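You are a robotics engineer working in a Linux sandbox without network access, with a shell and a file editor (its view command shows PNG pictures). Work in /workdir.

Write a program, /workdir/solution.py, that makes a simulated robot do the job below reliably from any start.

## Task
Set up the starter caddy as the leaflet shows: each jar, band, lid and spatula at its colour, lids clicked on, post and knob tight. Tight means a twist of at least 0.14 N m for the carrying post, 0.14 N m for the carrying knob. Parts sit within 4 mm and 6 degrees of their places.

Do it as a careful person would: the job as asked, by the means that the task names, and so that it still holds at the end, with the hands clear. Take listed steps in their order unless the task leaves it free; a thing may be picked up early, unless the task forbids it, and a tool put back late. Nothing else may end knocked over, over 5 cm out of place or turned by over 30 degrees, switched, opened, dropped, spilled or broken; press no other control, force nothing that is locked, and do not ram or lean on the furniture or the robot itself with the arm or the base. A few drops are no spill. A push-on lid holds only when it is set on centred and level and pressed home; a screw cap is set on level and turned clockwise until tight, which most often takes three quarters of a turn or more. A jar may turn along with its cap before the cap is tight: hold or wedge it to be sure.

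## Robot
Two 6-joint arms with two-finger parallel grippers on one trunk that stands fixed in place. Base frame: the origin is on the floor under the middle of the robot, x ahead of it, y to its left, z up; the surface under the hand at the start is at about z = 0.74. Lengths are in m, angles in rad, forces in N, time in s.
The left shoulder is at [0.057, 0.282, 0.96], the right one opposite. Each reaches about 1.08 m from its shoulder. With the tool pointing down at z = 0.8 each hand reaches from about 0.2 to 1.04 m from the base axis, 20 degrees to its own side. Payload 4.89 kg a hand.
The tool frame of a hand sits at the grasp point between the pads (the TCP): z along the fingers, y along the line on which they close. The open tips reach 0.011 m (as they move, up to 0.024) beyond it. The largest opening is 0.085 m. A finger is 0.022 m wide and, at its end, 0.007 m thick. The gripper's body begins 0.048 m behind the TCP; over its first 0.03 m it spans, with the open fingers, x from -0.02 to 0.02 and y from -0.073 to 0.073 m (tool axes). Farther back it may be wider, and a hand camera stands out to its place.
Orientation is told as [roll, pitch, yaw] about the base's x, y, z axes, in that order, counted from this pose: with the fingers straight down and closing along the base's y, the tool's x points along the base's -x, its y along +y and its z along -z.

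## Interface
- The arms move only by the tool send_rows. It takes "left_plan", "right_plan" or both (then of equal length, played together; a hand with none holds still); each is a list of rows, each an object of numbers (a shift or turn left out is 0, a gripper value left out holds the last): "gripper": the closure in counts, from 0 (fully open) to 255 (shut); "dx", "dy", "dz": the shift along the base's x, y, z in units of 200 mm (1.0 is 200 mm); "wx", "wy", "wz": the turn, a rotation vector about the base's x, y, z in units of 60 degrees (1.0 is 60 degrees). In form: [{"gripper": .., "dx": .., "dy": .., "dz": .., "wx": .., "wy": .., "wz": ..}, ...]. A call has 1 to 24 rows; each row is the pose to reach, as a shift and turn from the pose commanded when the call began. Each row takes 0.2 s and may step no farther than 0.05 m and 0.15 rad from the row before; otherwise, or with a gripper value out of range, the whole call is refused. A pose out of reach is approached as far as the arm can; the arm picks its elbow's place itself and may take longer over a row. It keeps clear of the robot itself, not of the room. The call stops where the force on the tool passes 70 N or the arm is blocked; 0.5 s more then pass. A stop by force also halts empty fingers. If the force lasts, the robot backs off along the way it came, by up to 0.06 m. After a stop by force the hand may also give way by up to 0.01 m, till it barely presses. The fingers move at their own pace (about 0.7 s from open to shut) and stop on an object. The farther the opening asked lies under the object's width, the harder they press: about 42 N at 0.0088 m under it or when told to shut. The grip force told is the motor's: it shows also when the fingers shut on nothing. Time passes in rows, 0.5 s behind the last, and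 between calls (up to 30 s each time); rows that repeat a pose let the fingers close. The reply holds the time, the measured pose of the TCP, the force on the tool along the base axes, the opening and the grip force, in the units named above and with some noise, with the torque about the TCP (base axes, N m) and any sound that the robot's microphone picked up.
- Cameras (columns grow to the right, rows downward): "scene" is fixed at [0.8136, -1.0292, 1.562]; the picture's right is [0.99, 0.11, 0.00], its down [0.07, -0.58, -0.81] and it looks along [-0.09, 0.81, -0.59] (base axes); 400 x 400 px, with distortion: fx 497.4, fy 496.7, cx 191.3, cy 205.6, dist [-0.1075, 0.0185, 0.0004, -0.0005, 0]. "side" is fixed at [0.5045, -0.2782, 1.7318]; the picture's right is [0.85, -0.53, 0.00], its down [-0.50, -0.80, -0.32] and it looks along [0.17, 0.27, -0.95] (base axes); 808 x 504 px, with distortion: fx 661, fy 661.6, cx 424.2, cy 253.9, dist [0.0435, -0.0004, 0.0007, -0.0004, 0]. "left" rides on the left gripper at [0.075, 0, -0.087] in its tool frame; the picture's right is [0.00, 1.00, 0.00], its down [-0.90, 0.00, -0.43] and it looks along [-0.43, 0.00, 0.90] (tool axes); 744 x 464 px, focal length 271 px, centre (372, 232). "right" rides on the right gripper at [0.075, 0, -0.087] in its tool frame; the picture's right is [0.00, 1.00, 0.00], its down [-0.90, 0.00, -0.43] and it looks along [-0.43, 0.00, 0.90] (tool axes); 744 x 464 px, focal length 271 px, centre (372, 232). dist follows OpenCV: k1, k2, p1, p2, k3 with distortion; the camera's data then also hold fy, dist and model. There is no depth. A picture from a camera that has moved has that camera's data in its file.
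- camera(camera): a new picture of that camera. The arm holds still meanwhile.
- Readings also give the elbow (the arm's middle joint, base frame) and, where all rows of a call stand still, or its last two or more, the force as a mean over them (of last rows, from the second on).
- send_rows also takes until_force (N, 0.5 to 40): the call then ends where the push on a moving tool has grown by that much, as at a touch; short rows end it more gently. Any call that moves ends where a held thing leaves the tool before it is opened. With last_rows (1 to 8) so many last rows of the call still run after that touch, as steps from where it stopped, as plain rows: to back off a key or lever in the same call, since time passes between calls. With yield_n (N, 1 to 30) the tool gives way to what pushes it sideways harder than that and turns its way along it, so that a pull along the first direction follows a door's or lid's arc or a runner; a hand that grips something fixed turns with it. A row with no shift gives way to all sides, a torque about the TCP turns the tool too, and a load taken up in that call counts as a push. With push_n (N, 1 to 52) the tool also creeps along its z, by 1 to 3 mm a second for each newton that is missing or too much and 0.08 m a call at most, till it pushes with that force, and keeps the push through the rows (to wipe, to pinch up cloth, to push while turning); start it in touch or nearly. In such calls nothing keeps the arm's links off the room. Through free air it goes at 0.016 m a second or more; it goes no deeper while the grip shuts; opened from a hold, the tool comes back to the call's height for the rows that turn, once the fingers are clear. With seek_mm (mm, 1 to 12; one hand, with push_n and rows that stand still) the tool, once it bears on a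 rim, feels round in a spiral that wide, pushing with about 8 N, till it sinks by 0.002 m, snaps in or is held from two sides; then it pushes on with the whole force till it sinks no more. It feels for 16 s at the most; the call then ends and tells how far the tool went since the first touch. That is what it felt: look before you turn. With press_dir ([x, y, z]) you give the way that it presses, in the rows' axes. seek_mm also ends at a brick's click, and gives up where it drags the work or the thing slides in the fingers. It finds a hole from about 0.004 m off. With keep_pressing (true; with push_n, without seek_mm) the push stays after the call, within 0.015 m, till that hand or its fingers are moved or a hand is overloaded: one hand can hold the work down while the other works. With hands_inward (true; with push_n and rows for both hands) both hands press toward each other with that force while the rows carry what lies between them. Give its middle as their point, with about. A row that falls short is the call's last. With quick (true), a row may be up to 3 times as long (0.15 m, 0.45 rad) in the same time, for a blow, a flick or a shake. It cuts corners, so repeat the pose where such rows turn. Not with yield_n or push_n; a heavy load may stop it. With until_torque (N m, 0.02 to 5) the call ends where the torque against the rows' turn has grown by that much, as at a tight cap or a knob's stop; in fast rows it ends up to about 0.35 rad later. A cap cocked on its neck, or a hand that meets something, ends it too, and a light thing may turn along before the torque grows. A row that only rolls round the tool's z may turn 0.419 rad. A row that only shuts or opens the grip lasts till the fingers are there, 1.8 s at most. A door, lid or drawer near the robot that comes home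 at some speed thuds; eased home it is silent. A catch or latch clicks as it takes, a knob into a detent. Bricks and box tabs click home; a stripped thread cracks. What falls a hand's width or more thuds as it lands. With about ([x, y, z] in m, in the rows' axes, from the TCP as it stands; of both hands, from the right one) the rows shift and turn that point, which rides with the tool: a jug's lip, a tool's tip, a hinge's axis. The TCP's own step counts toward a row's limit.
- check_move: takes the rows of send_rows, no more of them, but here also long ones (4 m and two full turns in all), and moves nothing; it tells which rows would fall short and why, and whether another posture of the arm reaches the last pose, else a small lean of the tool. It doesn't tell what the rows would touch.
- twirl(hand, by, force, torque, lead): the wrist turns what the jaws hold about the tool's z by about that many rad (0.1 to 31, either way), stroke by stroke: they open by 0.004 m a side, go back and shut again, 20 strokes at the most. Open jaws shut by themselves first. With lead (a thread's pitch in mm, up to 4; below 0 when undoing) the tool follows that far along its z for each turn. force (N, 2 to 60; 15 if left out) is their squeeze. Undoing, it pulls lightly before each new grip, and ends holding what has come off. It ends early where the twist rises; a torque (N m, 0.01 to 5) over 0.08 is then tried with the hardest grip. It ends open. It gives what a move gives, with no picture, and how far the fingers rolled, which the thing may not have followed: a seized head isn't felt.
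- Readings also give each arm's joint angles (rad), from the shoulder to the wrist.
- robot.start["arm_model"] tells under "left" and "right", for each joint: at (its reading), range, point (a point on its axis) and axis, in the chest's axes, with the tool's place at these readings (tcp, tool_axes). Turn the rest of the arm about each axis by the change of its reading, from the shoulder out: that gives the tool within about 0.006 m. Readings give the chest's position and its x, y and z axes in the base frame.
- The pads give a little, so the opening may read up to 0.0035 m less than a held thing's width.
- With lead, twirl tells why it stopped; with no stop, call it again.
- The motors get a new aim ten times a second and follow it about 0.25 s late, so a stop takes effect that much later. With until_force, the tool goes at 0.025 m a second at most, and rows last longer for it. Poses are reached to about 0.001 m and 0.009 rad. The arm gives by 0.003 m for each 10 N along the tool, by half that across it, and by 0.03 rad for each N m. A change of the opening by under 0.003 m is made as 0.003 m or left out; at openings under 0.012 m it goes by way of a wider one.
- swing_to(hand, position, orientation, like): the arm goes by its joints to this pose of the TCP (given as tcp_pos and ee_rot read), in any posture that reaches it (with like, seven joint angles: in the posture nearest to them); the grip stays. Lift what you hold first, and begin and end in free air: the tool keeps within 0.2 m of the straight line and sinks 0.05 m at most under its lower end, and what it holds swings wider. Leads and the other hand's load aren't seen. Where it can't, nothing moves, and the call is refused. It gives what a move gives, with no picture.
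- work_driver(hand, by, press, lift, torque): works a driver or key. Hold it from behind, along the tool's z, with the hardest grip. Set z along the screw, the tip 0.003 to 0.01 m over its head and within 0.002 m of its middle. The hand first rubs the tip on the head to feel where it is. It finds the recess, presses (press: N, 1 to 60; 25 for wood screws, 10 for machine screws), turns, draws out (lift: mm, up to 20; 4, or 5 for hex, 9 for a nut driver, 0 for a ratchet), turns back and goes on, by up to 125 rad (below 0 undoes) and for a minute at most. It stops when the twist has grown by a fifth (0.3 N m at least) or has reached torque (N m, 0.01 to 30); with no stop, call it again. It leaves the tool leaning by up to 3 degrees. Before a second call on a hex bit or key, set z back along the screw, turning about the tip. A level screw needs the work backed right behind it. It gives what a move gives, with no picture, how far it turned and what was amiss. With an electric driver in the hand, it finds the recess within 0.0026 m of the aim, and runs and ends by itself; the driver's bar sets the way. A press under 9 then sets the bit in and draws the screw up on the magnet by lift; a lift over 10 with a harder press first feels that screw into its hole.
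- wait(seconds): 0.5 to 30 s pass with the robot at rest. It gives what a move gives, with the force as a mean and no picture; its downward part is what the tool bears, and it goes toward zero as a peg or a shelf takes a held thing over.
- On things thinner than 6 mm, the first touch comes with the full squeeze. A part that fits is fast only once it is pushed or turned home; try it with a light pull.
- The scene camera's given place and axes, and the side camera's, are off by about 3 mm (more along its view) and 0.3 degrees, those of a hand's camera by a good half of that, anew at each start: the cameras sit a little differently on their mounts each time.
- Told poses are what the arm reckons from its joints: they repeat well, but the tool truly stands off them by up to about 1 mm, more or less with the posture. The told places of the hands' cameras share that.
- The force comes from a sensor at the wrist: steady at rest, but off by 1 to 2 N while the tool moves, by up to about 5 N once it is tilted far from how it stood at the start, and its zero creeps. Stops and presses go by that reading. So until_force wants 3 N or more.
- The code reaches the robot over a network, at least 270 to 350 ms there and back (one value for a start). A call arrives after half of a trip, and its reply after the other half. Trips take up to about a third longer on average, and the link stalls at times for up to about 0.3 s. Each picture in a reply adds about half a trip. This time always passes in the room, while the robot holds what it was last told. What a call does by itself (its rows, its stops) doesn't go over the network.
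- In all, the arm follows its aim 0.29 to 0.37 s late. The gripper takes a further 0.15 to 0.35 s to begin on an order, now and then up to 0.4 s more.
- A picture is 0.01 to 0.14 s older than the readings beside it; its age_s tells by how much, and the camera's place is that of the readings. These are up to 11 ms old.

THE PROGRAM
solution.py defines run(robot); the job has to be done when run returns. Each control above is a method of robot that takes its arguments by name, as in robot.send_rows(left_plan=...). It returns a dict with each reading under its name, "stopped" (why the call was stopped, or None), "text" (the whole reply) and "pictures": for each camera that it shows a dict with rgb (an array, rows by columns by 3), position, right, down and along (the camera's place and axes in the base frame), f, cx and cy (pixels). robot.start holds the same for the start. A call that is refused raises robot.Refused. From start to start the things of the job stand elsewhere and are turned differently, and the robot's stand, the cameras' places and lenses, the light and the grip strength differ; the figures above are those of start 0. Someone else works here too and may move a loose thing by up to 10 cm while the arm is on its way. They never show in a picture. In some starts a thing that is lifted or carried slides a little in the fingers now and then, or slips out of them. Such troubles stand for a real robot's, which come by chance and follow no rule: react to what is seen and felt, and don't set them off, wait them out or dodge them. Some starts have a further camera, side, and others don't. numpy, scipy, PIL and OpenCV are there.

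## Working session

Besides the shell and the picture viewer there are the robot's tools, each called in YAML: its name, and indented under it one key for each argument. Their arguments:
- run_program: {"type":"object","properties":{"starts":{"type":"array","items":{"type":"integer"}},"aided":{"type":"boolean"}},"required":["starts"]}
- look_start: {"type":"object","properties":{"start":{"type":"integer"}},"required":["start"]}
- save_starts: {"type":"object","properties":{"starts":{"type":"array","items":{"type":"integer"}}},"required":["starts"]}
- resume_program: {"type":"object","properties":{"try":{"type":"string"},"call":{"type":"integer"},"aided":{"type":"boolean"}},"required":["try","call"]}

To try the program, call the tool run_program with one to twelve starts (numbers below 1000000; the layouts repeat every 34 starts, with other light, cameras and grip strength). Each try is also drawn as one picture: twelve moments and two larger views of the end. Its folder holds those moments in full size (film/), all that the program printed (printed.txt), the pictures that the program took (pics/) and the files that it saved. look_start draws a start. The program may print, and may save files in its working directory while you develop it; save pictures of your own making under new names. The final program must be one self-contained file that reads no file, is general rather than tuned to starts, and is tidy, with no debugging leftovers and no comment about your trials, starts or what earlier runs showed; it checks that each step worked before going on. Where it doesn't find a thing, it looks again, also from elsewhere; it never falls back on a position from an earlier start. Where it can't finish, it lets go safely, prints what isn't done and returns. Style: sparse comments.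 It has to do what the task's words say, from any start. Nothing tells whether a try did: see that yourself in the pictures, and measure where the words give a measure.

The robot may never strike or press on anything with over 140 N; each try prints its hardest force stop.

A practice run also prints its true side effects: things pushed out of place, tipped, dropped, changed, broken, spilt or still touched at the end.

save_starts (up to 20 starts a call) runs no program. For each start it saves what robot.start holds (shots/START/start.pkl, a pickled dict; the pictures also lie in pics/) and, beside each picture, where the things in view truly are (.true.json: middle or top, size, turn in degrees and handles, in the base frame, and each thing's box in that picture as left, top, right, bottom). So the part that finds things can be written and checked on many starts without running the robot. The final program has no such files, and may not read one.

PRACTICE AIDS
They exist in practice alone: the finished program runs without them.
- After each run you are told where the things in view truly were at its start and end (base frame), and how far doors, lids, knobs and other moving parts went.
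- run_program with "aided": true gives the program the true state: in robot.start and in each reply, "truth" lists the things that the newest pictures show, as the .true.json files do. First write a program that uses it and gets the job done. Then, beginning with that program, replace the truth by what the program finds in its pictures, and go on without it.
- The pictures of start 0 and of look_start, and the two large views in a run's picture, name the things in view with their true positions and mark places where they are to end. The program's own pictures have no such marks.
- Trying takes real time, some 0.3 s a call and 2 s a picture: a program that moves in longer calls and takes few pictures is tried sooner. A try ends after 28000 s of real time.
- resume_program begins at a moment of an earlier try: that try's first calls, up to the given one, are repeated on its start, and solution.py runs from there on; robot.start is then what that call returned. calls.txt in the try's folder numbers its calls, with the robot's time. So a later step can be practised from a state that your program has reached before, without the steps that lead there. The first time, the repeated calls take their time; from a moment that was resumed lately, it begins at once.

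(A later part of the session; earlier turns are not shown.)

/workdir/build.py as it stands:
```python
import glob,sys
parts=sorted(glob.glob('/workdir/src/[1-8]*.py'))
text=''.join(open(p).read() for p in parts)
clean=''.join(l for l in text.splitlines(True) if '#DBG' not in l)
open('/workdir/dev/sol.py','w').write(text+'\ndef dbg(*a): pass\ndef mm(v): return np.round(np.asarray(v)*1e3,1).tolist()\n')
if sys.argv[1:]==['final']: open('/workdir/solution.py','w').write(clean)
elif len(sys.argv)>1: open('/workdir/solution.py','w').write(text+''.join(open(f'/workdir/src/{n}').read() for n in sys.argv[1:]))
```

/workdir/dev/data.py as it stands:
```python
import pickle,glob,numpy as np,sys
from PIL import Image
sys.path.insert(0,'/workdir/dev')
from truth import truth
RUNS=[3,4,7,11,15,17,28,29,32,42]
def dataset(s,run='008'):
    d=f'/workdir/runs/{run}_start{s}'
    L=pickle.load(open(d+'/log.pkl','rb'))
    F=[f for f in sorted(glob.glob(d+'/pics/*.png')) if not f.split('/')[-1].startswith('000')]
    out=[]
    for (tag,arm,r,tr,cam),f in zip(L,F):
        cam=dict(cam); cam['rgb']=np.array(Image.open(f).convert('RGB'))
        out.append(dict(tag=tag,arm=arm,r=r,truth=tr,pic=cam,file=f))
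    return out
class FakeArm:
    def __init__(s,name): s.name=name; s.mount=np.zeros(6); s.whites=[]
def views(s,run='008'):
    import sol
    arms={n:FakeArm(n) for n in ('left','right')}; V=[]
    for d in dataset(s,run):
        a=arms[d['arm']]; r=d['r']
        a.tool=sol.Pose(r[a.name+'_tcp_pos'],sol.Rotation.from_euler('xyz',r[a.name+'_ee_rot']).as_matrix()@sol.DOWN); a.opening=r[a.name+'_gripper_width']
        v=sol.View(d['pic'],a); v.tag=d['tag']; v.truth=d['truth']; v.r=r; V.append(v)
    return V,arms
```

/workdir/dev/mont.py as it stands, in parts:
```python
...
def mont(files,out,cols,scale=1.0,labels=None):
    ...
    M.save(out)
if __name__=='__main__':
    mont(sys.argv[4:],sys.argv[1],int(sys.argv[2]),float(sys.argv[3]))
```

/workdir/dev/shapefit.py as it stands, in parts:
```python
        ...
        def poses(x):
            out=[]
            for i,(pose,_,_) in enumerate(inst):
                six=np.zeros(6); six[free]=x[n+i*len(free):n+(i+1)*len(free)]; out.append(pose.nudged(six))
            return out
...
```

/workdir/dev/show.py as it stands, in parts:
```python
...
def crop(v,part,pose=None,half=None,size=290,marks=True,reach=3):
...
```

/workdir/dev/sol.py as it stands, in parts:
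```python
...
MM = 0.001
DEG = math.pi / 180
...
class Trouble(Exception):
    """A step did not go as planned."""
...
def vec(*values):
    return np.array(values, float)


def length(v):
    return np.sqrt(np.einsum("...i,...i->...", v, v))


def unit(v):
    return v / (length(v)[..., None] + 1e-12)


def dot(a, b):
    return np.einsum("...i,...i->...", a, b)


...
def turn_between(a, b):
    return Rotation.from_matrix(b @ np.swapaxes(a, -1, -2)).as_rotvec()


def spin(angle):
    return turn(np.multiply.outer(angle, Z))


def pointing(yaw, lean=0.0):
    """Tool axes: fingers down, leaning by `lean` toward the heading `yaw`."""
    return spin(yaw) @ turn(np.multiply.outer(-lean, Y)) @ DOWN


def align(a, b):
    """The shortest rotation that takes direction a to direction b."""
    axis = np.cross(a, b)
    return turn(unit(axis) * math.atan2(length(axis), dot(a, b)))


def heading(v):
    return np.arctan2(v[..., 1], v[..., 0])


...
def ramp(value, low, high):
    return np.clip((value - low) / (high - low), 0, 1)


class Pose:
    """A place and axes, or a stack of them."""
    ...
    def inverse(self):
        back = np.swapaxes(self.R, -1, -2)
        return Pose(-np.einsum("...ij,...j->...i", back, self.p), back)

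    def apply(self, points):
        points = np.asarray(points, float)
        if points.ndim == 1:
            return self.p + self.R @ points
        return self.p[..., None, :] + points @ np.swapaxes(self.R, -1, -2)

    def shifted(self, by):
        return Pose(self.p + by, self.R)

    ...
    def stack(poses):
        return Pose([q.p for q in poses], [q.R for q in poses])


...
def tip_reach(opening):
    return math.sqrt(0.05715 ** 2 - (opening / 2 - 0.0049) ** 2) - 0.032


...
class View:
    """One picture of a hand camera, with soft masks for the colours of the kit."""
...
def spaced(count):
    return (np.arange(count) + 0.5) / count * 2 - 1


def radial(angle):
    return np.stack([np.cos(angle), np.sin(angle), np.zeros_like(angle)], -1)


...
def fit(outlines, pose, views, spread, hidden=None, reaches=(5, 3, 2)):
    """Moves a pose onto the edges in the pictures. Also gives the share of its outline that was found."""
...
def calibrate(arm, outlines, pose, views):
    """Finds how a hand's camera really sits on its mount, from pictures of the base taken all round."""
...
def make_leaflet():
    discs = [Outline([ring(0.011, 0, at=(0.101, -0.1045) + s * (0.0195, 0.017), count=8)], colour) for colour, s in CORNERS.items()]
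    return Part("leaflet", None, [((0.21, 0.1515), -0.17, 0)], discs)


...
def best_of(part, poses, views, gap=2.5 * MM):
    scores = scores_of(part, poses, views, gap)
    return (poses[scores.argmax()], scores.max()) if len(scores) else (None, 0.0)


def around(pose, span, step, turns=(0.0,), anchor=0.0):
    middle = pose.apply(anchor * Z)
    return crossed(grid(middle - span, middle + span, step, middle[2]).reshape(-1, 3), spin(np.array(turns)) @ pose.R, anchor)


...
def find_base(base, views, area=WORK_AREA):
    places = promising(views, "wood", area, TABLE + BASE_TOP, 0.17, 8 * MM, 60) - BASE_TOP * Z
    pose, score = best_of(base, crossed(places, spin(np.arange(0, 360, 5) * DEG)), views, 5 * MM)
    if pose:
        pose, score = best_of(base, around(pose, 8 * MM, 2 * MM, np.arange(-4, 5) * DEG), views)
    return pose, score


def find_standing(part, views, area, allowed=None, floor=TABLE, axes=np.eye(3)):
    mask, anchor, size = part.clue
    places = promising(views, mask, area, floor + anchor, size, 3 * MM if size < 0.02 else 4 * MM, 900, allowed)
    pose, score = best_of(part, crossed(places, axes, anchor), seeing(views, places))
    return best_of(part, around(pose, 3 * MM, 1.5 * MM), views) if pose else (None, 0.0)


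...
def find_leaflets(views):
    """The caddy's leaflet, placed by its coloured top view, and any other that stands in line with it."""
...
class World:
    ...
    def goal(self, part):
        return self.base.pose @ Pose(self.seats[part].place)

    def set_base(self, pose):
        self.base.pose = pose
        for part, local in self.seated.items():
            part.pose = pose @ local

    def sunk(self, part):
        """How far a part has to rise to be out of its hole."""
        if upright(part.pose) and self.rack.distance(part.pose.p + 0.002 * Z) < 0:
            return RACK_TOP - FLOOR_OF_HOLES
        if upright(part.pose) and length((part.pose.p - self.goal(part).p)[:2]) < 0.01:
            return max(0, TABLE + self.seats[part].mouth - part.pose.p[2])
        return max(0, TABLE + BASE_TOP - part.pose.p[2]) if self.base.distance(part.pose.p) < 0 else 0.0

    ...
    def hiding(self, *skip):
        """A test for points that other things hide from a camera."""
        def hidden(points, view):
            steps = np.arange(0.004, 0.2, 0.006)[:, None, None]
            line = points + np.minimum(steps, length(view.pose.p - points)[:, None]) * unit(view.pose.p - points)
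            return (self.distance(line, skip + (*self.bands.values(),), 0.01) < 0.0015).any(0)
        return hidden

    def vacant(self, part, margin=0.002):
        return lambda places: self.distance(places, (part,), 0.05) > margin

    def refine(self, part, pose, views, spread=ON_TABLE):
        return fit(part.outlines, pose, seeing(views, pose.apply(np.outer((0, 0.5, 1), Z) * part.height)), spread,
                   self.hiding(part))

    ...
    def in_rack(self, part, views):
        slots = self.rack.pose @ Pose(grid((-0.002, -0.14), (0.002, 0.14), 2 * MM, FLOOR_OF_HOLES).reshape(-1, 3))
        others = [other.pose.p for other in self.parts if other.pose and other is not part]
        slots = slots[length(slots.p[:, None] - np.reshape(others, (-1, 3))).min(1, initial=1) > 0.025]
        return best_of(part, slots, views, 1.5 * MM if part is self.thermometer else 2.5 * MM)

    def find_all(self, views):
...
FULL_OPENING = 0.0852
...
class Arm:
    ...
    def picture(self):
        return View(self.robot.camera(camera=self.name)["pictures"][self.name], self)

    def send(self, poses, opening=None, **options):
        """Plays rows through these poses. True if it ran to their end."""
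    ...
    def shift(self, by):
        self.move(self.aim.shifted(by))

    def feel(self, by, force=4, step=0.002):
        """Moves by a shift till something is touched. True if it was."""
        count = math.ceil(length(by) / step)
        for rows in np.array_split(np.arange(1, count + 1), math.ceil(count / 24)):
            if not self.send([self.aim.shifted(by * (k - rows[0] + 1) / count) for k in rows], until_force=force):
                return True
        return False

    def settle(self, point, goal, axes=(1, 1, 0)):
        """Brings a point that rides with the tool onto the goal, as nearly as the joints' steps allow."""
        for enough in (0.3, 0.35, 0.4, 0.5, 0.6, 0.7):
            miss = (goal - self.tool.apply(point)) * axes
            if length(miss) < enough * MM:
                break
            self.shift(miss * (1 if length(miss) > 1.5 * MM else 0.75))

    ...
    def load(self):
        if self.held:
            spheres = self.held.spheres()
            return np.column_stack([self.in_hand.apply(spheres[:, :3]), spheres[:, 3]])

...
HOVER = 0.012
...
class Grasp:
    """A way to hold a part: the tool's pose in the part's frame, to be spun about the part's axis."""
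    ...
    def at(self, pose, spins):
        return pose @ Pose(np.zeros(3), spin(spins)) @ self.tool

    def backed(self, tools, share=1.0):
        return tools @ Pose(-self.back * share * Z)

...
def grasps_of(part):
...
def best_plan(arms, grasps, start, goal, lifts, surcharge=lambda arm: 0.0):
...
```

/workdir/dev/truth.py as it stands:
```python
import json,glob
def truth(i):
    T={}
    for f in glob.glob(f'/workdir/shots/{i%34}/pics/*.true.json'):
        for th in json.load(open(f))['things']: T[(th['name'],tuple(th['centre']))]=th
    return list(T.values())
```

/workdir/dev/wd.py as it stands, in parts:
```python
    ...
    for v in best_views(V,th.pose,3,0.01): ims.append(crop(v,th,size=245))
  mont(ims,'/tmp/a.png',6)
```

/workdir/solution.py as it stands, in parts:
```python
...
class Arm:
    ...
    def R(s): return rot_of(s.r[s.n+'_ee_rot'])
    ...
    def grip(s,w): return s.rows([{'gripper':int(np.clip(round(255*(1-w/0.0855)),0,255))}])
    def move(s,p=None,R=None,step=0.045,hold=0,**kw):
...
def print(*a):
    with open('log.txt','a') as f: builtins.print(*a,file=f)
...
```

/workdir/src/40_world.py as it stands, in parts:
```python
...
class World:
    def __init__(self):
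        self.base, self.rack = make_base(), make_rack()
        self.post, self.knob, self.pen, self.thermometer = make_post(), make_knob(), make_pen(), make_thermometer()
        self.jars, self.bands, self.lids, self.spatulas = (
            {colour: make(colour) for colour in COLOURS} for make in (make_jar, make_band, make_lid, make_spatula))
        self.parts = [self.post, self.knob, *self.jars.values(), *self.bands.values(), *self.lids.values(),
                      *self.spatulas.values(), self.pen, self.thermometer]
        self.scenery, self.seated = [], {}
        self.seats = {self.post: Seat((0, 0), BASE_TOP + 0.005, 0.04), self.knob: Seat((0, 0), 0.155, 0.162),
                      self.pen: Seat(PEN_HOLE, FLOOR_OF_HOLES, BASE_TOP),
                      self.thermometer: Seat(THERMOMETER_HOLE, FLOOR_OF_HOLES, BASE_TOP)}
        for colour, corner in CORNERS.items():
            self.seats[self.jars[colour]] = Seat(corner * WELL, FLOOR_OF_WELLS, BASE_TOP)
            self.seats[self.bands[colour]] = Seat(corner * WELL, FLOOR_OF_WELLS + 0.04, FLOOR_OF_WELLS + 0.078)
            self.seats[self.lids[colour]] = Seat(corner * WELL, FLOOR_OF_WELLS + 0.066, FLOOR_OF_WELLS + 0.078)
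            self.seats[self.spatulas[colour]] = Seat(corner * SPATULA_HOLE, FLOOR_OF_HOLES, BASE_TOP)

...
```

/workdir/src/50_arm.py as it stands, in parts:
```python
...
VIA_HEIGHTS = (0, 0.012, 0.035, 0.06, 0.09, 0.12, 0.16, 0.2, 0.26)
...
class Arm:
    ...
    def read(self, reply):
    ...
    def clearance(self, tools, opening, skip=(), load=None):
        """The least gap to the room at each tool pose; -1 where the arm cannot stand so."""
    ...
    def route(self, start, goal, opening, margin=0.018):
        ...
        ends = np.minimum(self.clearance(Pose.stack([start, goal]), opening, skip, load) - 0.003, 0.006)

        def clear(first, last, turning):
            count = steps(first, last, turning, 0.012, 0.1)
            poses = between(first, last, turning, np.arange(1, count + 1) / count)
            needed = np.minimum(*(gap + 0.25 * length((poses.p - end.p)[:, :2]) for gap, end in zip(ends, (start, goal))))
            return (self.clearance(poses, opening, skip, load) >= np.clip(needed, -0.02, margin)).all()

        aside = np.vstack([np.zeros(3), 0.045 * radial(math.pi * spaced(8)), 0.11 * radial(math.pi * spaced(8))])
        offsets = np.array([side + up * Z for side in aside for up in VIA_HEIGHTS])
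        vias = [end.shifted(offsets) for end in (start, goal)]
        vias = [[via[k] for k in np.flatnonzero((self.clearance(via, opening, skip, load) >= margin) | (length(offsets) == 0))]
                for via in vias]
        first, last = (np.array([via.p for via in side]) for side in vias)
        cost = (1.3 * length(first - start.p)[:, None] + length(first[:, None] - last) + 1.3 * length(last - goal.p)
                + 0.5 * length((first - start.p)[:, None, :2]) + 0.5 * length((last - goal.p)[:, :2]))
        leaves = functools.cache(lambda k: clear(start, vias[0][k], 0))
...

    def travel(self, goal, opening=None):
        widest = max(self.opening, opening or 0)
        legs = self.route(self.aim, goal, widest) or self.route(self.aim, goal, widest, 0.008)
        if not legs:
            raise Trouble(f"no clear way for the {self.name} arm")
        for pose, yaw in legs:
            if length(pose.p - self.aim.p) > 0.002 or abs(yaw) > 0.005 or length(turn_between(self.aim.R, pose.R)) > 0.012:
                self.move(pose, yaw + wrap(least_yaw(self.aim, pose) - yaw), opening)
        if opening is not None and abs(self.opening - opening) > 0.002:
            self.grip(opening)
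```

```bash
cd /workdir; python - <<'E'
p='src/50_arm.py'; s=open(p).read()
old=s[s.index("        aside = np.vstack([np.zeros(3), 0.045"):s.index("    def travel(self")]
new='''        aside = np.vstack([np.zeros(3), 0.045 * radial(math.pi * spaced(8)), 0.12 * radial(math.pi * spaced(12)),
                           0.22 * radial(math.pi * spaced(8))])
        offsets = np.array([side + up * Z for side in aside for up in VIA_HEIGHTS])
        vias = [end.shifted(offsets) for end in (start, goal)]
        vias = [via[(self.clearance(via, opening, skip, load) >= margin) | (length(offsets) == 0)] for via in vias]
        first, last = vias[0].p, vias[1].p
        cost = (length(first - start.p)[:, None] + length(first[:, None] - last) + length(last - goal.p)
                + 0.4 * length((first - start.p)[:, None, :2]) + 0.4 * length((last - goal.p)[:, :2])
                + (2.0 if self.held else 0.3) * np.maximum(first[:, None, 2], last[:, 2]))
        shares = np.arange(1, 12)[:, None] / 12
        leaves = functools.cache(lambda k: blocked(start, vias[0][k], 0) is None)
        arrives = functools.cache(lambda k: blocked(vias[1][k], goal, 0) is None)
        for _ in range(500):
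            a, b = np.unravel_index(cost.argmin(), cost.shape)
            if not np.isfinite(cost[a, b]):
                break
            if not leaves(a):
                cost[a] = np.inf
            elif not arrives(b):
                cost[:, b] = np.inf
            elif (spot := blocked(vias[0][a], vias[1][b], yaw)) is None:
                return [(vias[0][a], 0), (vias[1][b], yaw), (goal, 0)]
            else:
                line, offset = last - first[:, None], spot - first[:, None]
                nearest = line * np.clip(dot(offset, line) / (dot(line, line) + 1e-9), 0, 1)[..., None]
                cost += 0.3 * ramp(length(nearest - offset), 0.02, 0)
                cost[a, b] = np.inf
        return None

'''
s=s.replace(old,new.replace("        shares = np.arange(1, 12)[:, None] / 12\n",""))
s=s.replace('''        def clear(first, last, turning):''','''        def blocked(first, last, turning):''')
s=s.replace('''            return (self.clearance(poses, opening, skip, load) >= np.clip(needed, -0.02, margin)).all()
''','''            lack = np.clip(needed, -0.02, margin) - self.clearance(poses, opening, skip, load)
            return poses.p[lack.argmax()] if lack.max() > 0 else None
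''')
open(p,'w').write(s)
E
python build.py; python dev/plantest.py 7 17 28 29 42
```

```text
7 pos:l29,1.8,h54 kno:l0,0.4,h186 bjar:r15,0.6,h102 gjar:r-8,0.4,h47 yjar:l-8,0.4,h73 rjar:l-8,0.5,h72 bban:r0,1.6,h133 gban:l8,1.7,h110 yban:l0,1.4,h110 rban:l0,1.4,h133 blid:r0,1.8,h110 glid:r0,1.8,h133 ylid:l0,1.8,h133 rlid:l0,1.8,h133 bspa:r0e,1.5,h73 gspa:r0,1.2,h54 yspa:l15,1.1,h54 rspa:r0e,1.2,h54 pen:r0,0.1,h54 the:r-32,1.1,h198 10s 3s
17 pos:l43,3.6,h54 kno:l0,0.4,h186 bjar:l-8,0.5,h50 gjar:l-8,0.5,h102 yjar:l15,0.6,h50 rjar:l15,0.6,h50 bban:l0,1.4,h110 gban:l0,1.4,h110 yban:r0,1.6,h133 rban:r0,1.7,h110 blid:l-8,2.2,h133 glid:r0,1.8,h110 ylid:l0,1.8,h110 rlid:l0,1.8,h110 bspa:l15,2.8,h54 gspa:r0e,1.3,h50 yspa:l22,1.8,h54 rspa:r8e,1.6,h73 pen:r0,0.1,h158 thermometer NONE 10s 3s
28 pos:r8,0.5,h54 kno:r0,0.7,h186 bjar:l-8,0.4,h98 gjar:l15,0.6,h50 yjar:l-8,0.5,h50 rjar:r-8,0.4,h50 bban:l0,1.6,h110 gban:l0,1.7,h133 yban:r0,1.4,h110 rban:r0,1.4,h110 blid:r0,1.8,h110 glid:r0,1.8,h110 ylid:r0,1.8,h133 rlid:l0,1.8,h110 bspa:r0e,1.0,h54 gspa:r0e,1.1,h54 yspa:r0,0.2,h54 rspa:r0e,1.1,h128 pen:r0,0.0,h77 thermometer NONE 11s 3s
29 pos:r0,0.0,h54 kno:r22,1.2,h186 bjar:r15,0.8,h128 gjar:l-8,0.5,h73 yjar:l15,0.7,h50 rjar:l15,0.6,h50 bban:r0,1.6,h110 gban:r0,1.6,h110 yban:r0,1.5,h133 rban:r0,1.6,h110 blid:r15,2.5,h188 glid:r0,1.8,h110 ylid:l0,1.8,h110 rlid:l0,1.9,h133 bspa:r8,2.1,h54 gspa:r0,1.1,h54 yspa:r8,1.4,h158 rspa:r0e,1.2,h77 pen:r0,0.1,h132 the:r0,0.1,h54 10s 3s
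42 pos:r15,0.9,h54 kno:l0,0.4,h186 bjar:r15,0.6,h50 gjar:r-8,0.4,h50 yjar:l-8,0.4,h50 rjar:l-8,0.4,h73 bban:r0,1.7,h110 gban:l8,1.7,h110 yban:r0,1.5,h110 rban:r0,1.5,h110 blid:l0,1.8,h110 glid:r0,1.8,h133 ylid:l0,1.8,h110 rlid:l0,1.8,h110 bspa:r0e,1.2,h77 gspa:r0,1.3,h73 yspa:r15,1.0,h54 rspa:r0e,1.3,h54 pen:r0,0.0,h54 thermometer NONE 10s 3s
```

```bash
cd /workdir; cat > src/70_job.py <<'E'


# ---------------------------------------------------------------- the job

SURVEY = {"left": ((0.48, 0.25, 0, 0), (0.70, 0.28, 0, 0), (0.76, 0.08, -15, 15)),
          "right": ((0.48, -0.12, 0, 0), (0.70, -0.25, 0, 0), (0.80, -0.12, 15, 15))}
STICKS = ("post", "spatula", "pen", "thermometer")
ON_BASE = vec(0.004, 0.004, 0, 0, 0, 0.02)
PROBES = np.vstack([np.zeros(3), 0.9 * MM * radial(math.pi * spaced(6)), 1.8 * MM * radial(math.pi * spaced(10))])


class Job:
    def __init__(self, robot):
        self.world = World()
        self.arms = [Arm(robot, name, self.world) for name in SURVEY]

    def use(self, arm):
        for other in self.arms:
            if other is not arm and length(other.aim.p - other.rest.p) > 0.01:
                other.travel(other.rest)

    def survey(self):
        world, views = self.world, []
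        self.arms[1].move(self.arms[1].rest)
        for arm in self.arms:
            for x, y, yaw, lean in SURVEY[arm.name]:
                arm.move(Pose((x, y, 1.1), pointing(yaw * DEG, lean * DEG)))
                views.append(arm.picture())
                note('survey', views[-1])  #DBG
            arm.move(arm.rest)
        world.base.pose, score = find_base(world.base, views)
        world.scenery = find_leaflets(views)
        dbg('base', round(score, 2), 'leaflets', len(world.scenery))  #DBG
        for arm in self.arms:
            self.use(arm)
            outward, around_base = heading(world.base.pose.p - arm.links.shoulder), []
            for yaw, height in ((-120, 0.24), (-40, 0.18), (40, 0.24), (120, 0.18)):
                arm.travel(Pose(world.base.pose.p + height * Z, pointing(outward + yaw * DEG)))
                around_base.append(arm.picture())
                note('calib', around_base[-1])  #DBG
            world.base.pose = calibrate(arm, world.base.outlines, world.base.pose, around_base)
            dbg('calib', arm.name, mm(arm.mount), mm(world.base.pose.p))  #DBG
            views += around_base
        world.find_all(views)
        thermometer = world.thermometer
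        pose, score = world.in_rack(thermometer, views)
        dbg('thermometer in rack', round(score, 2))  #DBG
        if score > 0.45:
            thermometer.pose = pose
        dump(world)  #DBG

    def sight(self, arm, part):
        """Measures a part from above it. False if it was not where it had been."""
        world, views = self.world, [arm.picture()]
        note('sight ' + part.name, views[-1], part)  #DBG
        if part.kind in STICKS:
            aside = Pose.stack([arm.aim @ Pose(k * Y) for k in (0.04, -0.04)])
            arm.move(aside[arm.clearance(aside, arm.opening).argmax()])
            views.append(arm.picture())
            note('sight2 ' + part.name, views[-1], part)  #DBG
            pose, score = best_of(part, around(part.pose, 4 * MM, MM), views, 1.5 * MM)
            pose, quality = world.refine(part, pose, views, vec(0.002, 0.002, 0, 0.02, 0.02, 0.05 * (part.kind == "spatula")))
        else:
            pose, score = best_of(part, around(part.pose, 6 * MM, 1.5 * MM), views)
            if score < 0.35:
                near = part.pose.p[:2] - 0.13, part.pose.p[:2] + 0.13
                pose, score = find_standing(part, views, near, world.vacant(part, 0.6 * part.radius))
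            if score < 0.35:
                raise Trouble(f"the {part.name} is not where it was")
            pose, quality = world.refine(part, pose, views)
        moved = length(pose.p - part.pose.p)
        dbg('  sight', part.name, round(score, 2), round(quality, 2), mm(pose.p - part.pose.p), 'tilt', mm(pose.R[:2, 2]))  #DBG
        part.pose = pose
        return moved < 0.006

    def take(self, plan):
        arm, grasp, part = plan.arm, plan.grasp, plan.grasp.part
        target, lift = grasp.at(part.pose, plan.taking), self.world.sunk(part) + HOVER
        arm.move(grasp.backed(target))
        if arm.feel(target.p - arm.aim.p, 6, 0.005):
            raise Trouble(f"the fingers met something on the way to the {part.name}")
        arm.settle(np.zeros(3), target.p, (1, 1, 1))
        arm.grip(max(0, grasp.width - 0.01))
        dbg('  gripped', mm(arm.opening), arm.reply[arm.name + '_gripper_force'], mm(arm.tool.p - target.p), np.round(arm.force, 1))  #DBG
        if not grasp.width - 0.0045 < arm.opening < grasp.width + 0.002:
            raise Trouble(f"the fingers did not close on the {part.name}")
        local = arm.tool.inverse() @ part.pose
        axes = align(local.R[:, 2], unit(local.R[:, 2] * (1, 0, 1))) @ local.R
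        arm.in_hand = Pose(local.apply(grasp.hold) * (1, 0, 1) - axes @ grasp.hold, axes)
        arm.held, arm.held_width = part, arm.opening
        arm.shift(lift * Z)
        note('lifted ' + part.name, arm.picture(), part)  #DBG

    def measure_base(self, arm):
        world, view = self.world, arm.picture()
        note('over ' + (arm.held.name if arm.held else ''), view, arm.held)  #DBG
        pose, quality = fit(world.base.outlines, world.base.pose, [view], ON_BASE, world.hiding(world.base))
        dbg('  base', round(quality, 2), mm(pose.p - world.base.pose.p), mm(turn_between(world.base.pose.R, pose.R)[2]))  #DBG
        world.set_base(pose)
        return view

    def goal_for(self, plan):
        """The tool pose that puts the held part in its seat."""
        return self.world.goal(plan.grasp.part) @ Pose(np.zeros(3), spin(plan.leaving - plan.taking)) @ plan.arm.in_hand.inverse()

    def insert(self, plan):
        arm, part, world = plan.arm, plan.grasp.part, self.world
        seat = world.seats[part]
        arm.travel(self.goal_for(plan).shifted((seat.depth + HOVER) * Z))
        self.measure_base(arm)
        goal = world.goal(part).p
        for offset in PROBES:
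            arm.settle(arm.in_hand.p, goal + offset + (seat.depth + 0.003) * Z, (1, 1, 1))
            miss = part.pose.p - goal  #DBG
            touched = arm.feel(-(seat.depth + 0.009) * Z, 4, 0.001)
            height = part.pose.p[2] - goal[2]
            dbg('  probe', mm(miss), 'touched', touched, 'height', mm(height), 'of', mm(seat.depth), mm(part.pose.p - goal)[:2], np.round(arm.force, 1), arm.reply[arm.name + '_wrist_torque'], mm(arm.opening))  #DBG
            if height < seat.depth / 2:
                return
            arm.shift(0.004 * Z)
        raise Trouble(f"the {part.name} did not go in")

    def release(self, arm, width):
        part, arm.held = arm.held, None
        arm.grip(min(FULL_OPENING, width + 0.01))
        self.world.seated[part] = self.world.base.pose.inverse() @ part.pose

    def tighten(self, plan):
        arm, part = plan.arm, plan.grasp.part
        if plan.grasp.lean:
            grasp = Grasp(part, 0.0)
            arm.move(plan.grasp.backed(arm.aim))
            target = grasp.at(self.world.goal(part).shifted((part.pose.p[2] - self.world.goal(part).p[2]) * Z), plan.leaving)
            arm.travel(grasp.backed(target), grasp.width + 0.016)
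            arm.feel(target.p - arm.aim.p, 6, 0.005)
            arm.settle(np.zeros(3), target.p)
        for _ in range(5):
            arm.read(arm.robot.twirl(hand=arm.name, by=12, force=20, torque=0.25, lead=1.25))
            arm.aim = arm.tool
            dbg('  twirl', mm(arm.tool.p), mm(arm.opening), said(arm.reply))  #DBG
            if "torque" in (arm.reply["stopped"] or ""):
                return
        raise Trouble(f"the {part.name} did not come tight")

    def press(self, arm, lid):
        top = lid.pose.p + lid.height * Z
        arm.shift(0.03 * Z)
        arm.grip(0.02)
        arm.move(Pose(top + (tip_reach(0.02) + 0.004) * Z, align(arm.aim.R[:, 2], -Z) @ arm.aim.R))
        arm.feel(-0.012 * Z, 4, 0.001)
        dbg('  lid touch', mm(arm.tool.p[2] - tip_reach(0.02)), np.round(arm.force, 1), said(arm.reply))  #DBG
        for _ in range(10):
            arm.send([arm.aim.shifted(-0.002 * Z)] * 2)
            dbg('  lid press', mm(arm.tool.p[2] - tip_reach(0.02)), np.round(arm.force, 1), said(arm.reply))  #DBG
            if abs(arm.force[2]) > 48:
                break
        arm.shift(0.03 * Z)

    def fit_part(self, part):
        world = self.world
        for _ in range(3):
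            lifts = world.sunk(part) + HOVER, world.seats[part].depth + HOVER
            plan = best_plan(self.arms, grasps_of(part), part.pose, world.goal(part), lifts,
                             lambda arm: 0.15 * (length(arm.aim.p - arm.rest.p) < 0.01))
            if not plan:
                raise Trouble(f"no way to take the {part.name}")
            arm, grasp = plan.arm, plan.grasp
            dbg(part.name, 't', round(arm.reply['time']), arm.name, 'lean', round(grasp.lean / DEG), 'w', mm(grasp.width), mm(plan.opening), 'cost', round(plan.cost, 1))  #DBG
            self.use(arm)
            arm.travel(grasp.backed(grasp.at(part.pose, plan.taking)), plan.opening)
            if self.sight(arm, part):
                break
        self.take(plan)
        self.insert(plan)
        self.release(arm, grasp.width)
        if part.kind in ("post", "knob"):
            self.tighten(plan)
        if part.kind == "lid":
            self.press(arm, part)
        else:
            arm.move(grasp.backed(arm.aim))
        note('done ' + part.name, arm.picture(), part)  #DBG

    def work(self):
        self.survey()
        for part in self.world.parts:
            if part.pose:
                self.fit_part(part)
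        for arm in self.arms:
            arm.travel(arm.rest)


def run(robot):
    Job(robot).work()
E
cat > src/90_debug.py <<'E'


import pickle, traceback, time as _time
_LOG, _JOB = [], []
def dbg(*a):
    with open('log.txt', 'a') as f: print(*a, file=f)
def mm(v): return np.round(np.asarray(v) * 1e3, 1).tolist()
def said(r): return [l for l in r['text'].split('\n') if not l.startswith(('time', 'left_', 'right_', 'chest', 'left joints', 'right joints'))]
def _state(world):
    return dict(parts={p.name: (p.pose.p, p.pose.R) for p in [world.base, world.rack] + world.parts if p.pose},
                scenery=[(q.pose.p, q.pose.R) for q in world.scenery if q.kind == 'leaflet'], seated=[p.name for p in world.seated])
def dump(world): pickle.dump(_state(world), open('world.pkl', 'wb'))
_picture = Arm.picture
def _pic(self):
    r = self.robot.camera(camera=self.name); v = View(r['pictures'][self.name], self)
    _LOG.append(dict(tag='', arm=self.name, tool=(self.tool.p, self.tool.R), opening=self.opening, mount=self.mount.copy(), time=self.reply['time'],
                     cam={k: x for k, x in r['pictures'][self.name].items() if k != 'rgb'}, truth=r.get('truth'), world=_state(self.world),
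                     held=self.held and self.held.name, in_hand=self.held and (self.in_hand.p, self.in_hand.R)))
    v.entry = _LOG[-1]
    return v
Arm.picture = _pic
def note(tag, view, part=None): view.entry['tag'] = tag
_read = Arm.read
def _rd(self, reply):
    s = [l for l in said(reply) if l.strip()] if 'text' in reply and reply is not self.robot.start else []
    if any('heard' in l or 'left the tool' in l or 'reach' in l or 'blocked' in l for l in s): dbg('    !', round(reply['time']), self.name, s)
    _read(self, reply)
Arm.read = _rd
_run = run
def run(robot):
    t = _time.process_time()
    try: _run(robot)
    except Exception: dbg(traceback.format_exc()); print(traceback.format_exc()[-300:])
    finally: pickle.dump(_LOG, open('log.pkl', 'wb')); dbg('cpu', round(_time.process_time() - t))
E
python - <<'E'
p='/workdir/build.py'; s=open(p).read()
s=s.replace("def dbg(*a): pass\\n","def dbg(*a): pass\\ndef note(*a): pass\\ndef dump(*a): pass\\n")
open(p,'w').write(s)
E
python build.py 90_debug.py; python -c "import ast;ast.parse(open('solution.py').read())"
```

```text
(no output)
```

run_program:
  starts: [29]
  aided: true

```text
start 29: the program ran to its end; ended at 336 s after 151 calls; force stops 0; side effects: caddy knob is still touched; picture: runs/009_start29/film.png
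truly, at the start (base frame, m): caddy base middle [0.762, -0.038, 0.76], turned 14.0 degrees; rye starter jar middle [0.609, 0.122, 0.779], turned -84.0 degrees; level band middle [0.705, -0.235, 0.746], turned -103.0 degrees; jar spatula middle [0.735, -0.334, 0.812], turned -92.0 degrees; wheat starter jar middle [0.893, 0.138, 0.779], turned -155.0 degrees; level band middle [0.589, -0.214, 0.746], turned -121.0 degrees; jar spatula middle [0.86, -0.337, 0.812], turned -92.0 degrees; spelt starter jar middle [0.716, 0.139, 0.779], turned -104.0 degrees; level band middle [0.889, -0.226, 0.746], turned -83.0 degrees; jar spatula middle [0.651, -0.331, 0.812], turned -92.0 degrees; barley starter jar middle [0.797, 0.144, 0.779], turned -86.0 degrees; level band middle [0.794, -0.235, 0.746], turned -160.0 degrees; jar spatula middle [0.776, -0.335, 0.812], turned -92.0 degrees; long thermometer middle [0.818, -0.334, 0.801], turned -92.0 degrees; marker pen middle [0.693, -0.333, 0.81], turned -92.0 degrees; jar lid middle [0.928, 0.25, 0.748], turned -151.0 degrees
truly, at the end (base frame, m): caddy base middle [0.758, -0.041, 0.76], turned 13.0 degrees; rye starter jar middle [0.609, 0.122, 0.779], turned -84.0 degrees; level band middle [0.705, -0.235, 0.746], turned -103.0 degrees; jar spatula middle [0.735, -0.334, 0.812], turned -92.0 degrees; wheat starter jar middle [0.893, 0.138, 0.779], turned -155.0 degrees; level band middle [0.589, -0.214, 0.746], turned -121.0 degrees; jar spatula middle [0.86, -0.337, 0.812], turned -92.0 degrees; spelt starter jar middle [0.716, 0.139, 0.779], turned -104.0 degrees; level band middle [0.889, -0.226, 0.746], turned -83.0 degrees; jar spatula middle [0.651, -0.331, 0.812], turned -92.0 degrees; barley starter jar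 middle [0.797, 0.144, 0.779], turned -86.0 degrees; level band middle [0.794, -0.235, 0.746], turned -160.0 degrees; jar spatula middle [0.776, -0.335, 0.812], turned -92.0 degrees; long thermometer middle [0.818, -0.334, 0.801], turned -92.0 degrees; marker pen middle [0.693, -0.333, 0.81], turned -92.0 degrees; jar lid middle [0.928, 0.25, 0.748], turned -151.0 degrees
.py", line 1341, in work
    self.fit_part(part)
    ~~~~~~~~~~~~~^^^^^^
  File "solution.py", line 1327, in fit_part
    self.insert(plan)
    ~~~~~~~~~~~^^^^^^
  File "solution.py", line 1274, in insert
    raise Trouble(f"the {part.name} did not go in")
<run_path>.Trouble: the knob did not go in
```

```bash
cd /workdir; cat runs/009_start29/log.txt; ls runs/009_start29 runs/009_start29/pics | head -60
```

```text
base 0.59 leaflets 1
calib left [0.5, 0.3, 1.9, -0.1, 2.1, 0.9] [762.9, -38.3, 740.0]
calib right [0.5, 0.6, 0.5, 0.6, 0.1, -0.6] [761.4, -39.0, 740.0]
found blue spatula 0.89
found green spatula 0.89
found yellow spatula 0.93
found red spatula 0.88
found post 0.73
found pen 0.79
found blue jar 0.8
found green jar 0.82
found yellow jar 0.82
found red jar 0.75
found blue band 0.97
found green band 0.92
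found yellow band 0.78
found red band 0.88
found blue lid 0.85
found green lid 0.91
found yellow lid 0.77
found red lid 0.75
found knob 0.97
thermometer in rack 0.51
post t 71 right lean 0 w 22.0 40.0 cost 0.0
  sight post 0.66 0.48 [-1.5, 0.0, 0.0] tilt [-4.9, -1.3]
  gripped 22.0 33.4 [0.2, 0.1, 0.3] [ 0.1 -0.2  1. ]
  base 0.98 [-0.1, 0.1, 0.0] -0.2
  probe [0.1, 0.2, 12.2] touched True height 0.7 of 9.0 [-0.0, 0.3] [-0.2  0.7  0.9] [-0.07, -0.04, 0.0] 22.0
  twirl [761.9, -38.3, 884.4] 32.4 ['fingers rolled: 12.008', 'strokes: 5']
  twirl [761.9, -38.8, 884.2] 32.4 ['fingers rolled: 6.912', 'strokes: 5', 'stopped: the twist at the wrist rose to the torque asked for']
knob t 200 right lean 22 w 34.0 52.0 cost 1.3
  sight knob 0.83 0.83 [-0.5, 0.4, 0.0] tilt [0.0, 0.0]
  gripped 34.0 32.9 [0.2, 0.0, 0.1] [ 0.3 -0.1 -0.3]
  base 0.98 [-0.2, -0.5, 0.0] -15.3
  probe [0.3, 0.2, 10.0] touched True height 5.6 of 7.0 [0.4, -0.1] [0.8 0.1 0.9] [0.05, 0.12, -0.01] 34.0
  probe [-0.6, -0.4, 9.5] touched True height 5.8 of 7.0 [-0.1, -1.0] [ 1.4 -0.6  0.8] [0.09, 0.12, 0.0] 33.5
  probe [-0.1, -0.9, 10.5] touched True height 5.7 of 7.0 [-0.6, -1.0] [ 0.2  0.1 -0.4] [0.06, 0.04, 0.0] 33.5
  probe [1.0, -0.3, 9.8] touched True height 9.3 of 7.0 [0.7, -0.4] [-0.5 -0.3 -0.5] [0.04, 0.04, 0.0] 33.5
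  probe [0.5, 0.6, 9.8] touched True height 9.6 of 7.0 [0.4, 0.5] [-0.2 -0.6  0.3] [-0.01, 0.08, 0.0] 33.5
  probe [-0.2, 0.9, 9.7] touched True height 9.5 of 7.0 [-0.3, 0.7] [ 0.4 -0.5  0.1] [0.03, 0.08, 0.01] 33.5
  probe [-0.8, 0.3, 9.7] touched True height 8.5 of 7.0 [-1.0, -0.0] [ 0.  -0.7  0.6] [0.01, 0.05, 0.0] 33.5
  probe [-1.9, -0.9, 10.1] touched True height 5.6 of 7.0 [-1.4, -1.3] [ 0.7 -0.8  0.8] [0.07, 0.04, 0.01] 33.5
  probe [-1.1, -1.2, 9.4] touched True height 7.9 of 7.0 [-1.5, -1.3] [ 0.   0.  -0.5] [0.02, 0.04, 0.0] 33.5
  probe [-0.2, -2.1, 9.8] touched True height 9.5 of 7.0 [-0.2, -1.6] [0.  0.2 0.3] [-0.02, 0.09, -0.01] 33.5
  probe [1.2, -1.5, 10.2] touched True height 10.2 of 7.0 [1.3, -1.5] [0.1 0.4 0.8] [-0.04, 0.03, -0.03] 33.5
  probe [2.0, -0.3, 10.0] touched True height 10.0 of 7.0 [2.0, -0.3] [ 0.  -0.2  0.6] [0.01, 0.01, 0.0] 33.5
  probe [1.7, 0.8, 10.1] touched True height 10.1 of 7.0 [1.7, 0.8] [0.2 0.3 0.5] [-0.03, 0.04, -0.02] 33.5
  probe [0.8, 1.4, 10.1] touched True height 10.1 of 7.0 [0.8, 1.4] [0.1 0.  0.7] [0.0, 0.02, 0.0] 33.5
  probe [-0.1, 2.0, 10.1] touched True height 10.0 of 7.0 [-0.0, 2.0] [ 0.3 -0.1  0.3] [0.03, 0.04, 0.01] 33.5
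  probe [-0.7, 1.3, 9.8] touched True height 9.5 of 7.0 [-1.1, 1.2] [ 0.5 -0.7  0.2] [0.01, 0.09, 0.01] 33.5
  probe [-1.7, 0.4, 10.6] touched True height 8.3 of 7.0 [-1.7, 0.1] [ 0.3 -0.2  0.3] [-0.03, 0.07, 0.0] 33.5
Traceback (most recent call last):
  File "solution.py", line 1379, in run
    try: _run(robot)
         ~~~~^^^^^^^
  File "solution.py", line 1347, in run
    Job(robot).work()
    ~~~~~~~~~~~~~~~^^
  File "solution.py", line 1341, in work
    self.fit_part(part)
    ~~~~~~~~~~~~~^^^^^^
  File "solution.py", line 1327, in fit_part
    self.insert(plan)
    ~~~~~~~~~~~^^^^^^
  File "solution.py", line 1274, in insert
    raise Trouble(f"the {part.name} did not go in")
<run_path>.Trouble: the knob did not go in

cpu 9
runs/009_start29:
calls.txt
film
film.png
log.pkl
log.txt
pics
printed.txt
solution.py
world.pkl

runs/009_start29/pics:
000_left.json
000_left.png
000_right.json
000_right.png
000_scene.json
000_scene.png
000_side.json
000_side.png
004_left.json
004_left.png
006_left.json
006_left.png
009_left.json
009_left.png
013_right.json
013_right.png
015_right.json
015_right.png
018_right.json
018_right.png
023_left.json
023_left.png
026_left.json
026_left.png
028_left.json
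028_left.png
031_left.json
031_left.png
035_right.json
035_right.png
038_right.json
038_right.png
040_right.json
040_right.png
043_right.json
043_right.png
047_right.json
047_right.png
050_right.json
050_right.png
056_right.json
056_right.png
060_right.json
060_right.png
072_right.json
072_right.png
074_right.json
074_right.png
```

```bash
cd /workdir; cat > dev/runlog.py <<'E'
import sys,glob,pickle;sys.path.insert(0,'/workdir/dev')
from PIL import Image
from sol import *
from show import *
from data import FakeArm
class Run:
    def __init__(s,name):
        s.d=glob.glob(f'/workdir/runs/{name}')[0]
        s.L=pickle.load(open(s.d+'/log.pkl','rb'))
        s.F=[f for f in sorted(glob.glob(s.d+'/pics/*.png'),key=lambda f:int(f.split('/')[-1].split('_')[0])) if not f.split('/')[-1].startswith('000')]
        s.F=s.F[-len(s.L):]
        s.arms={n:FakeArm(n) for n in ('left','right')}
        for k in range(min(6,len(s.L))): s.view(k)
    def find(s,text): return [k for k,e in enumerate(s.L) if text in e['tag']]
    def rgb(s,k): return np.array(Image.open(s.F[k]).convert('RGB'))
    def view(s,k):
        e=s.L[k]; a=s.arms[e['arm']]; a.tool=Pose(*e['tool']); a.opening=e['opening']
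        a.mount=[x for x in s.L if x['arm']==e['arm']][-1]['mount']
        v=View(dict(e['cam'],rgb=s.rgb(k)),a); v.tag=e['tag']; v.e=e
        return v
    def world(s,k):
        D=s.L[k]['world']; W=World()
        for p in [W.base,W.rack]+W.parts:
            if p.name in D['parts']: p.pose=Pose(*D['parts'][p.name])
            if p.name in D['seated']: W.seated[p]=W.base.pose.inverse()@p.pose
        for q in D['scenery']: W.scenery.append(make_leaflet()); W.scenery[-1].pose=Pose(*q)
        W.named={p.name:p for p in [W.base,W.rack]+W.parts}
        return W
    def sheet(s,ks,out='/tmp/a.png',cols=3,box=(122,30,622,380),scale=1):
        ims=[]
        for k in ks:
            im=Image.fromarray(s.rgb(k)).crop(box); im=im.resize((int(im.width*scale),int(im.height*scale)),Image.LANCZOS)
            ImageDraw.Draw(im).text((3,3),f"{k} {s.L[k]['tag']}",fill=(255,0,255)); ims.append(im)
        mont(ims,out,cols)
if __name__=='__main__':
    r=Run(sys.argv[1]); r.sheet([k for t in sys.argv[2:] for k in ([int(t)] if t.isdigit() else r.find(t))])
E
cat dev/mont.py; python dev/runlog.py 009_start29 post knob
```

```text
import sys
from PIL import Image, ImageDraw
def mont(files,out,cols,scale=1.0,labels=None):
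    ims=[Image.open(f).convert('RGB') if isinstance(f,str) else f for f in files]
    ims=[im.resize((int(im.width*scale),int(im.height*scale)),Image.LANCZOS) if scale!=1 else im for im in ims]
    w=max(i.width for i in ims);h=max(i.height for i in ims)
    rows=(len(ims)+cols-1)//cols
    M=Image.new('RGB',(w*cols,h*rows))
    d=ImageDraw.Draw(M)
    for k,im in enumerate(ims):
        M.paste(im,((k%cols)*w,(k//cols)*h))
        lab=labels[k] if labels else (files[k][-40:] if isinstance(files[k],str) else str(k))
        d.text(((k%cols)*w+3,(k//cols)*h+3),lab,fill=(255,255,0))
    M.save(out)
if __name__=='__main__':
    mont(sys.argv[4:],sys.argv[1],int(sys.argv[2]),float(sys.argv[3]))
```

View /tmp/a.png

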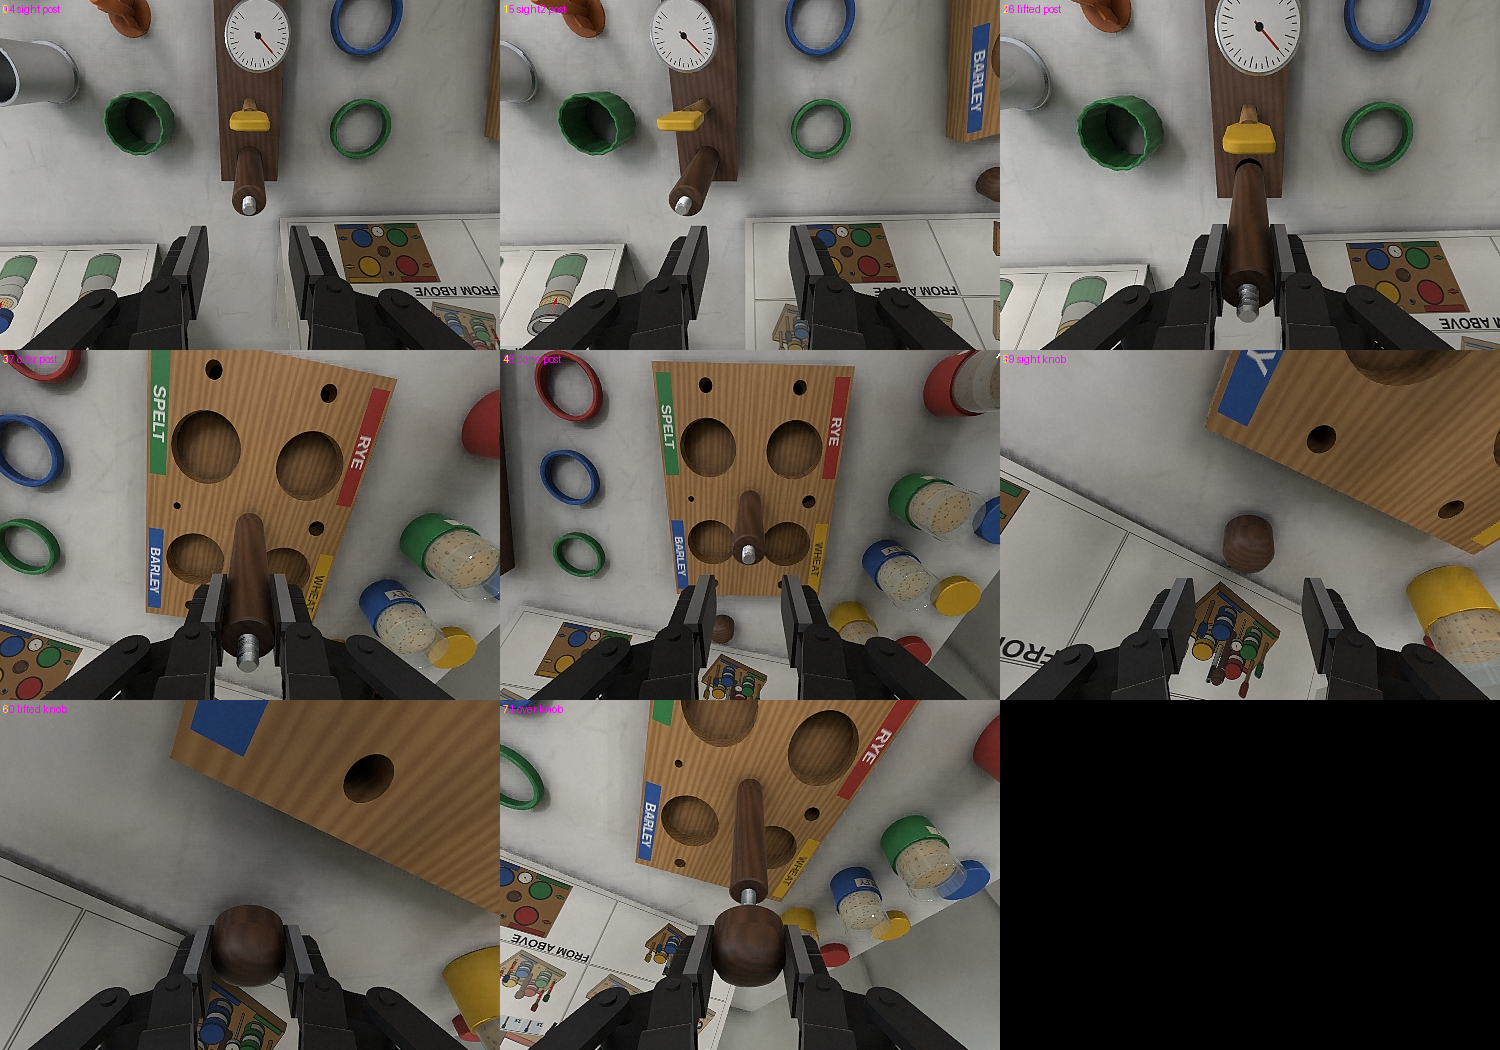

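```bash
cd /workdir; sed -i 's/self.post: Seat((0, 0), BASE_TOP + 0.005, 0.04), self.knob: Seat((0, 0), 0.155, 0.162)/self.post: Seat((0, 0), 0.0315, 0.0405), self.knob: Seat((0, 0), 0.1605, 0.1655)/' src/40_world.py
python - <<'E'
p='/workdir/src/70_job.py'; s=open(p).read()
s=s.replace('''        for part in self.world.parts:
            if part.pose:
                self.fit_part(part)
''','''        for part in self.world.parts:
            if part.pose:
                self.fit_part(part)
''')
s=s.replace('''            if height < seat.depth / 2:''','''            if height < seat.depth - 0.003:''')
open(p,'w').write(s)
E
python build.py 90_debug.py
```

```text
(no output)
```

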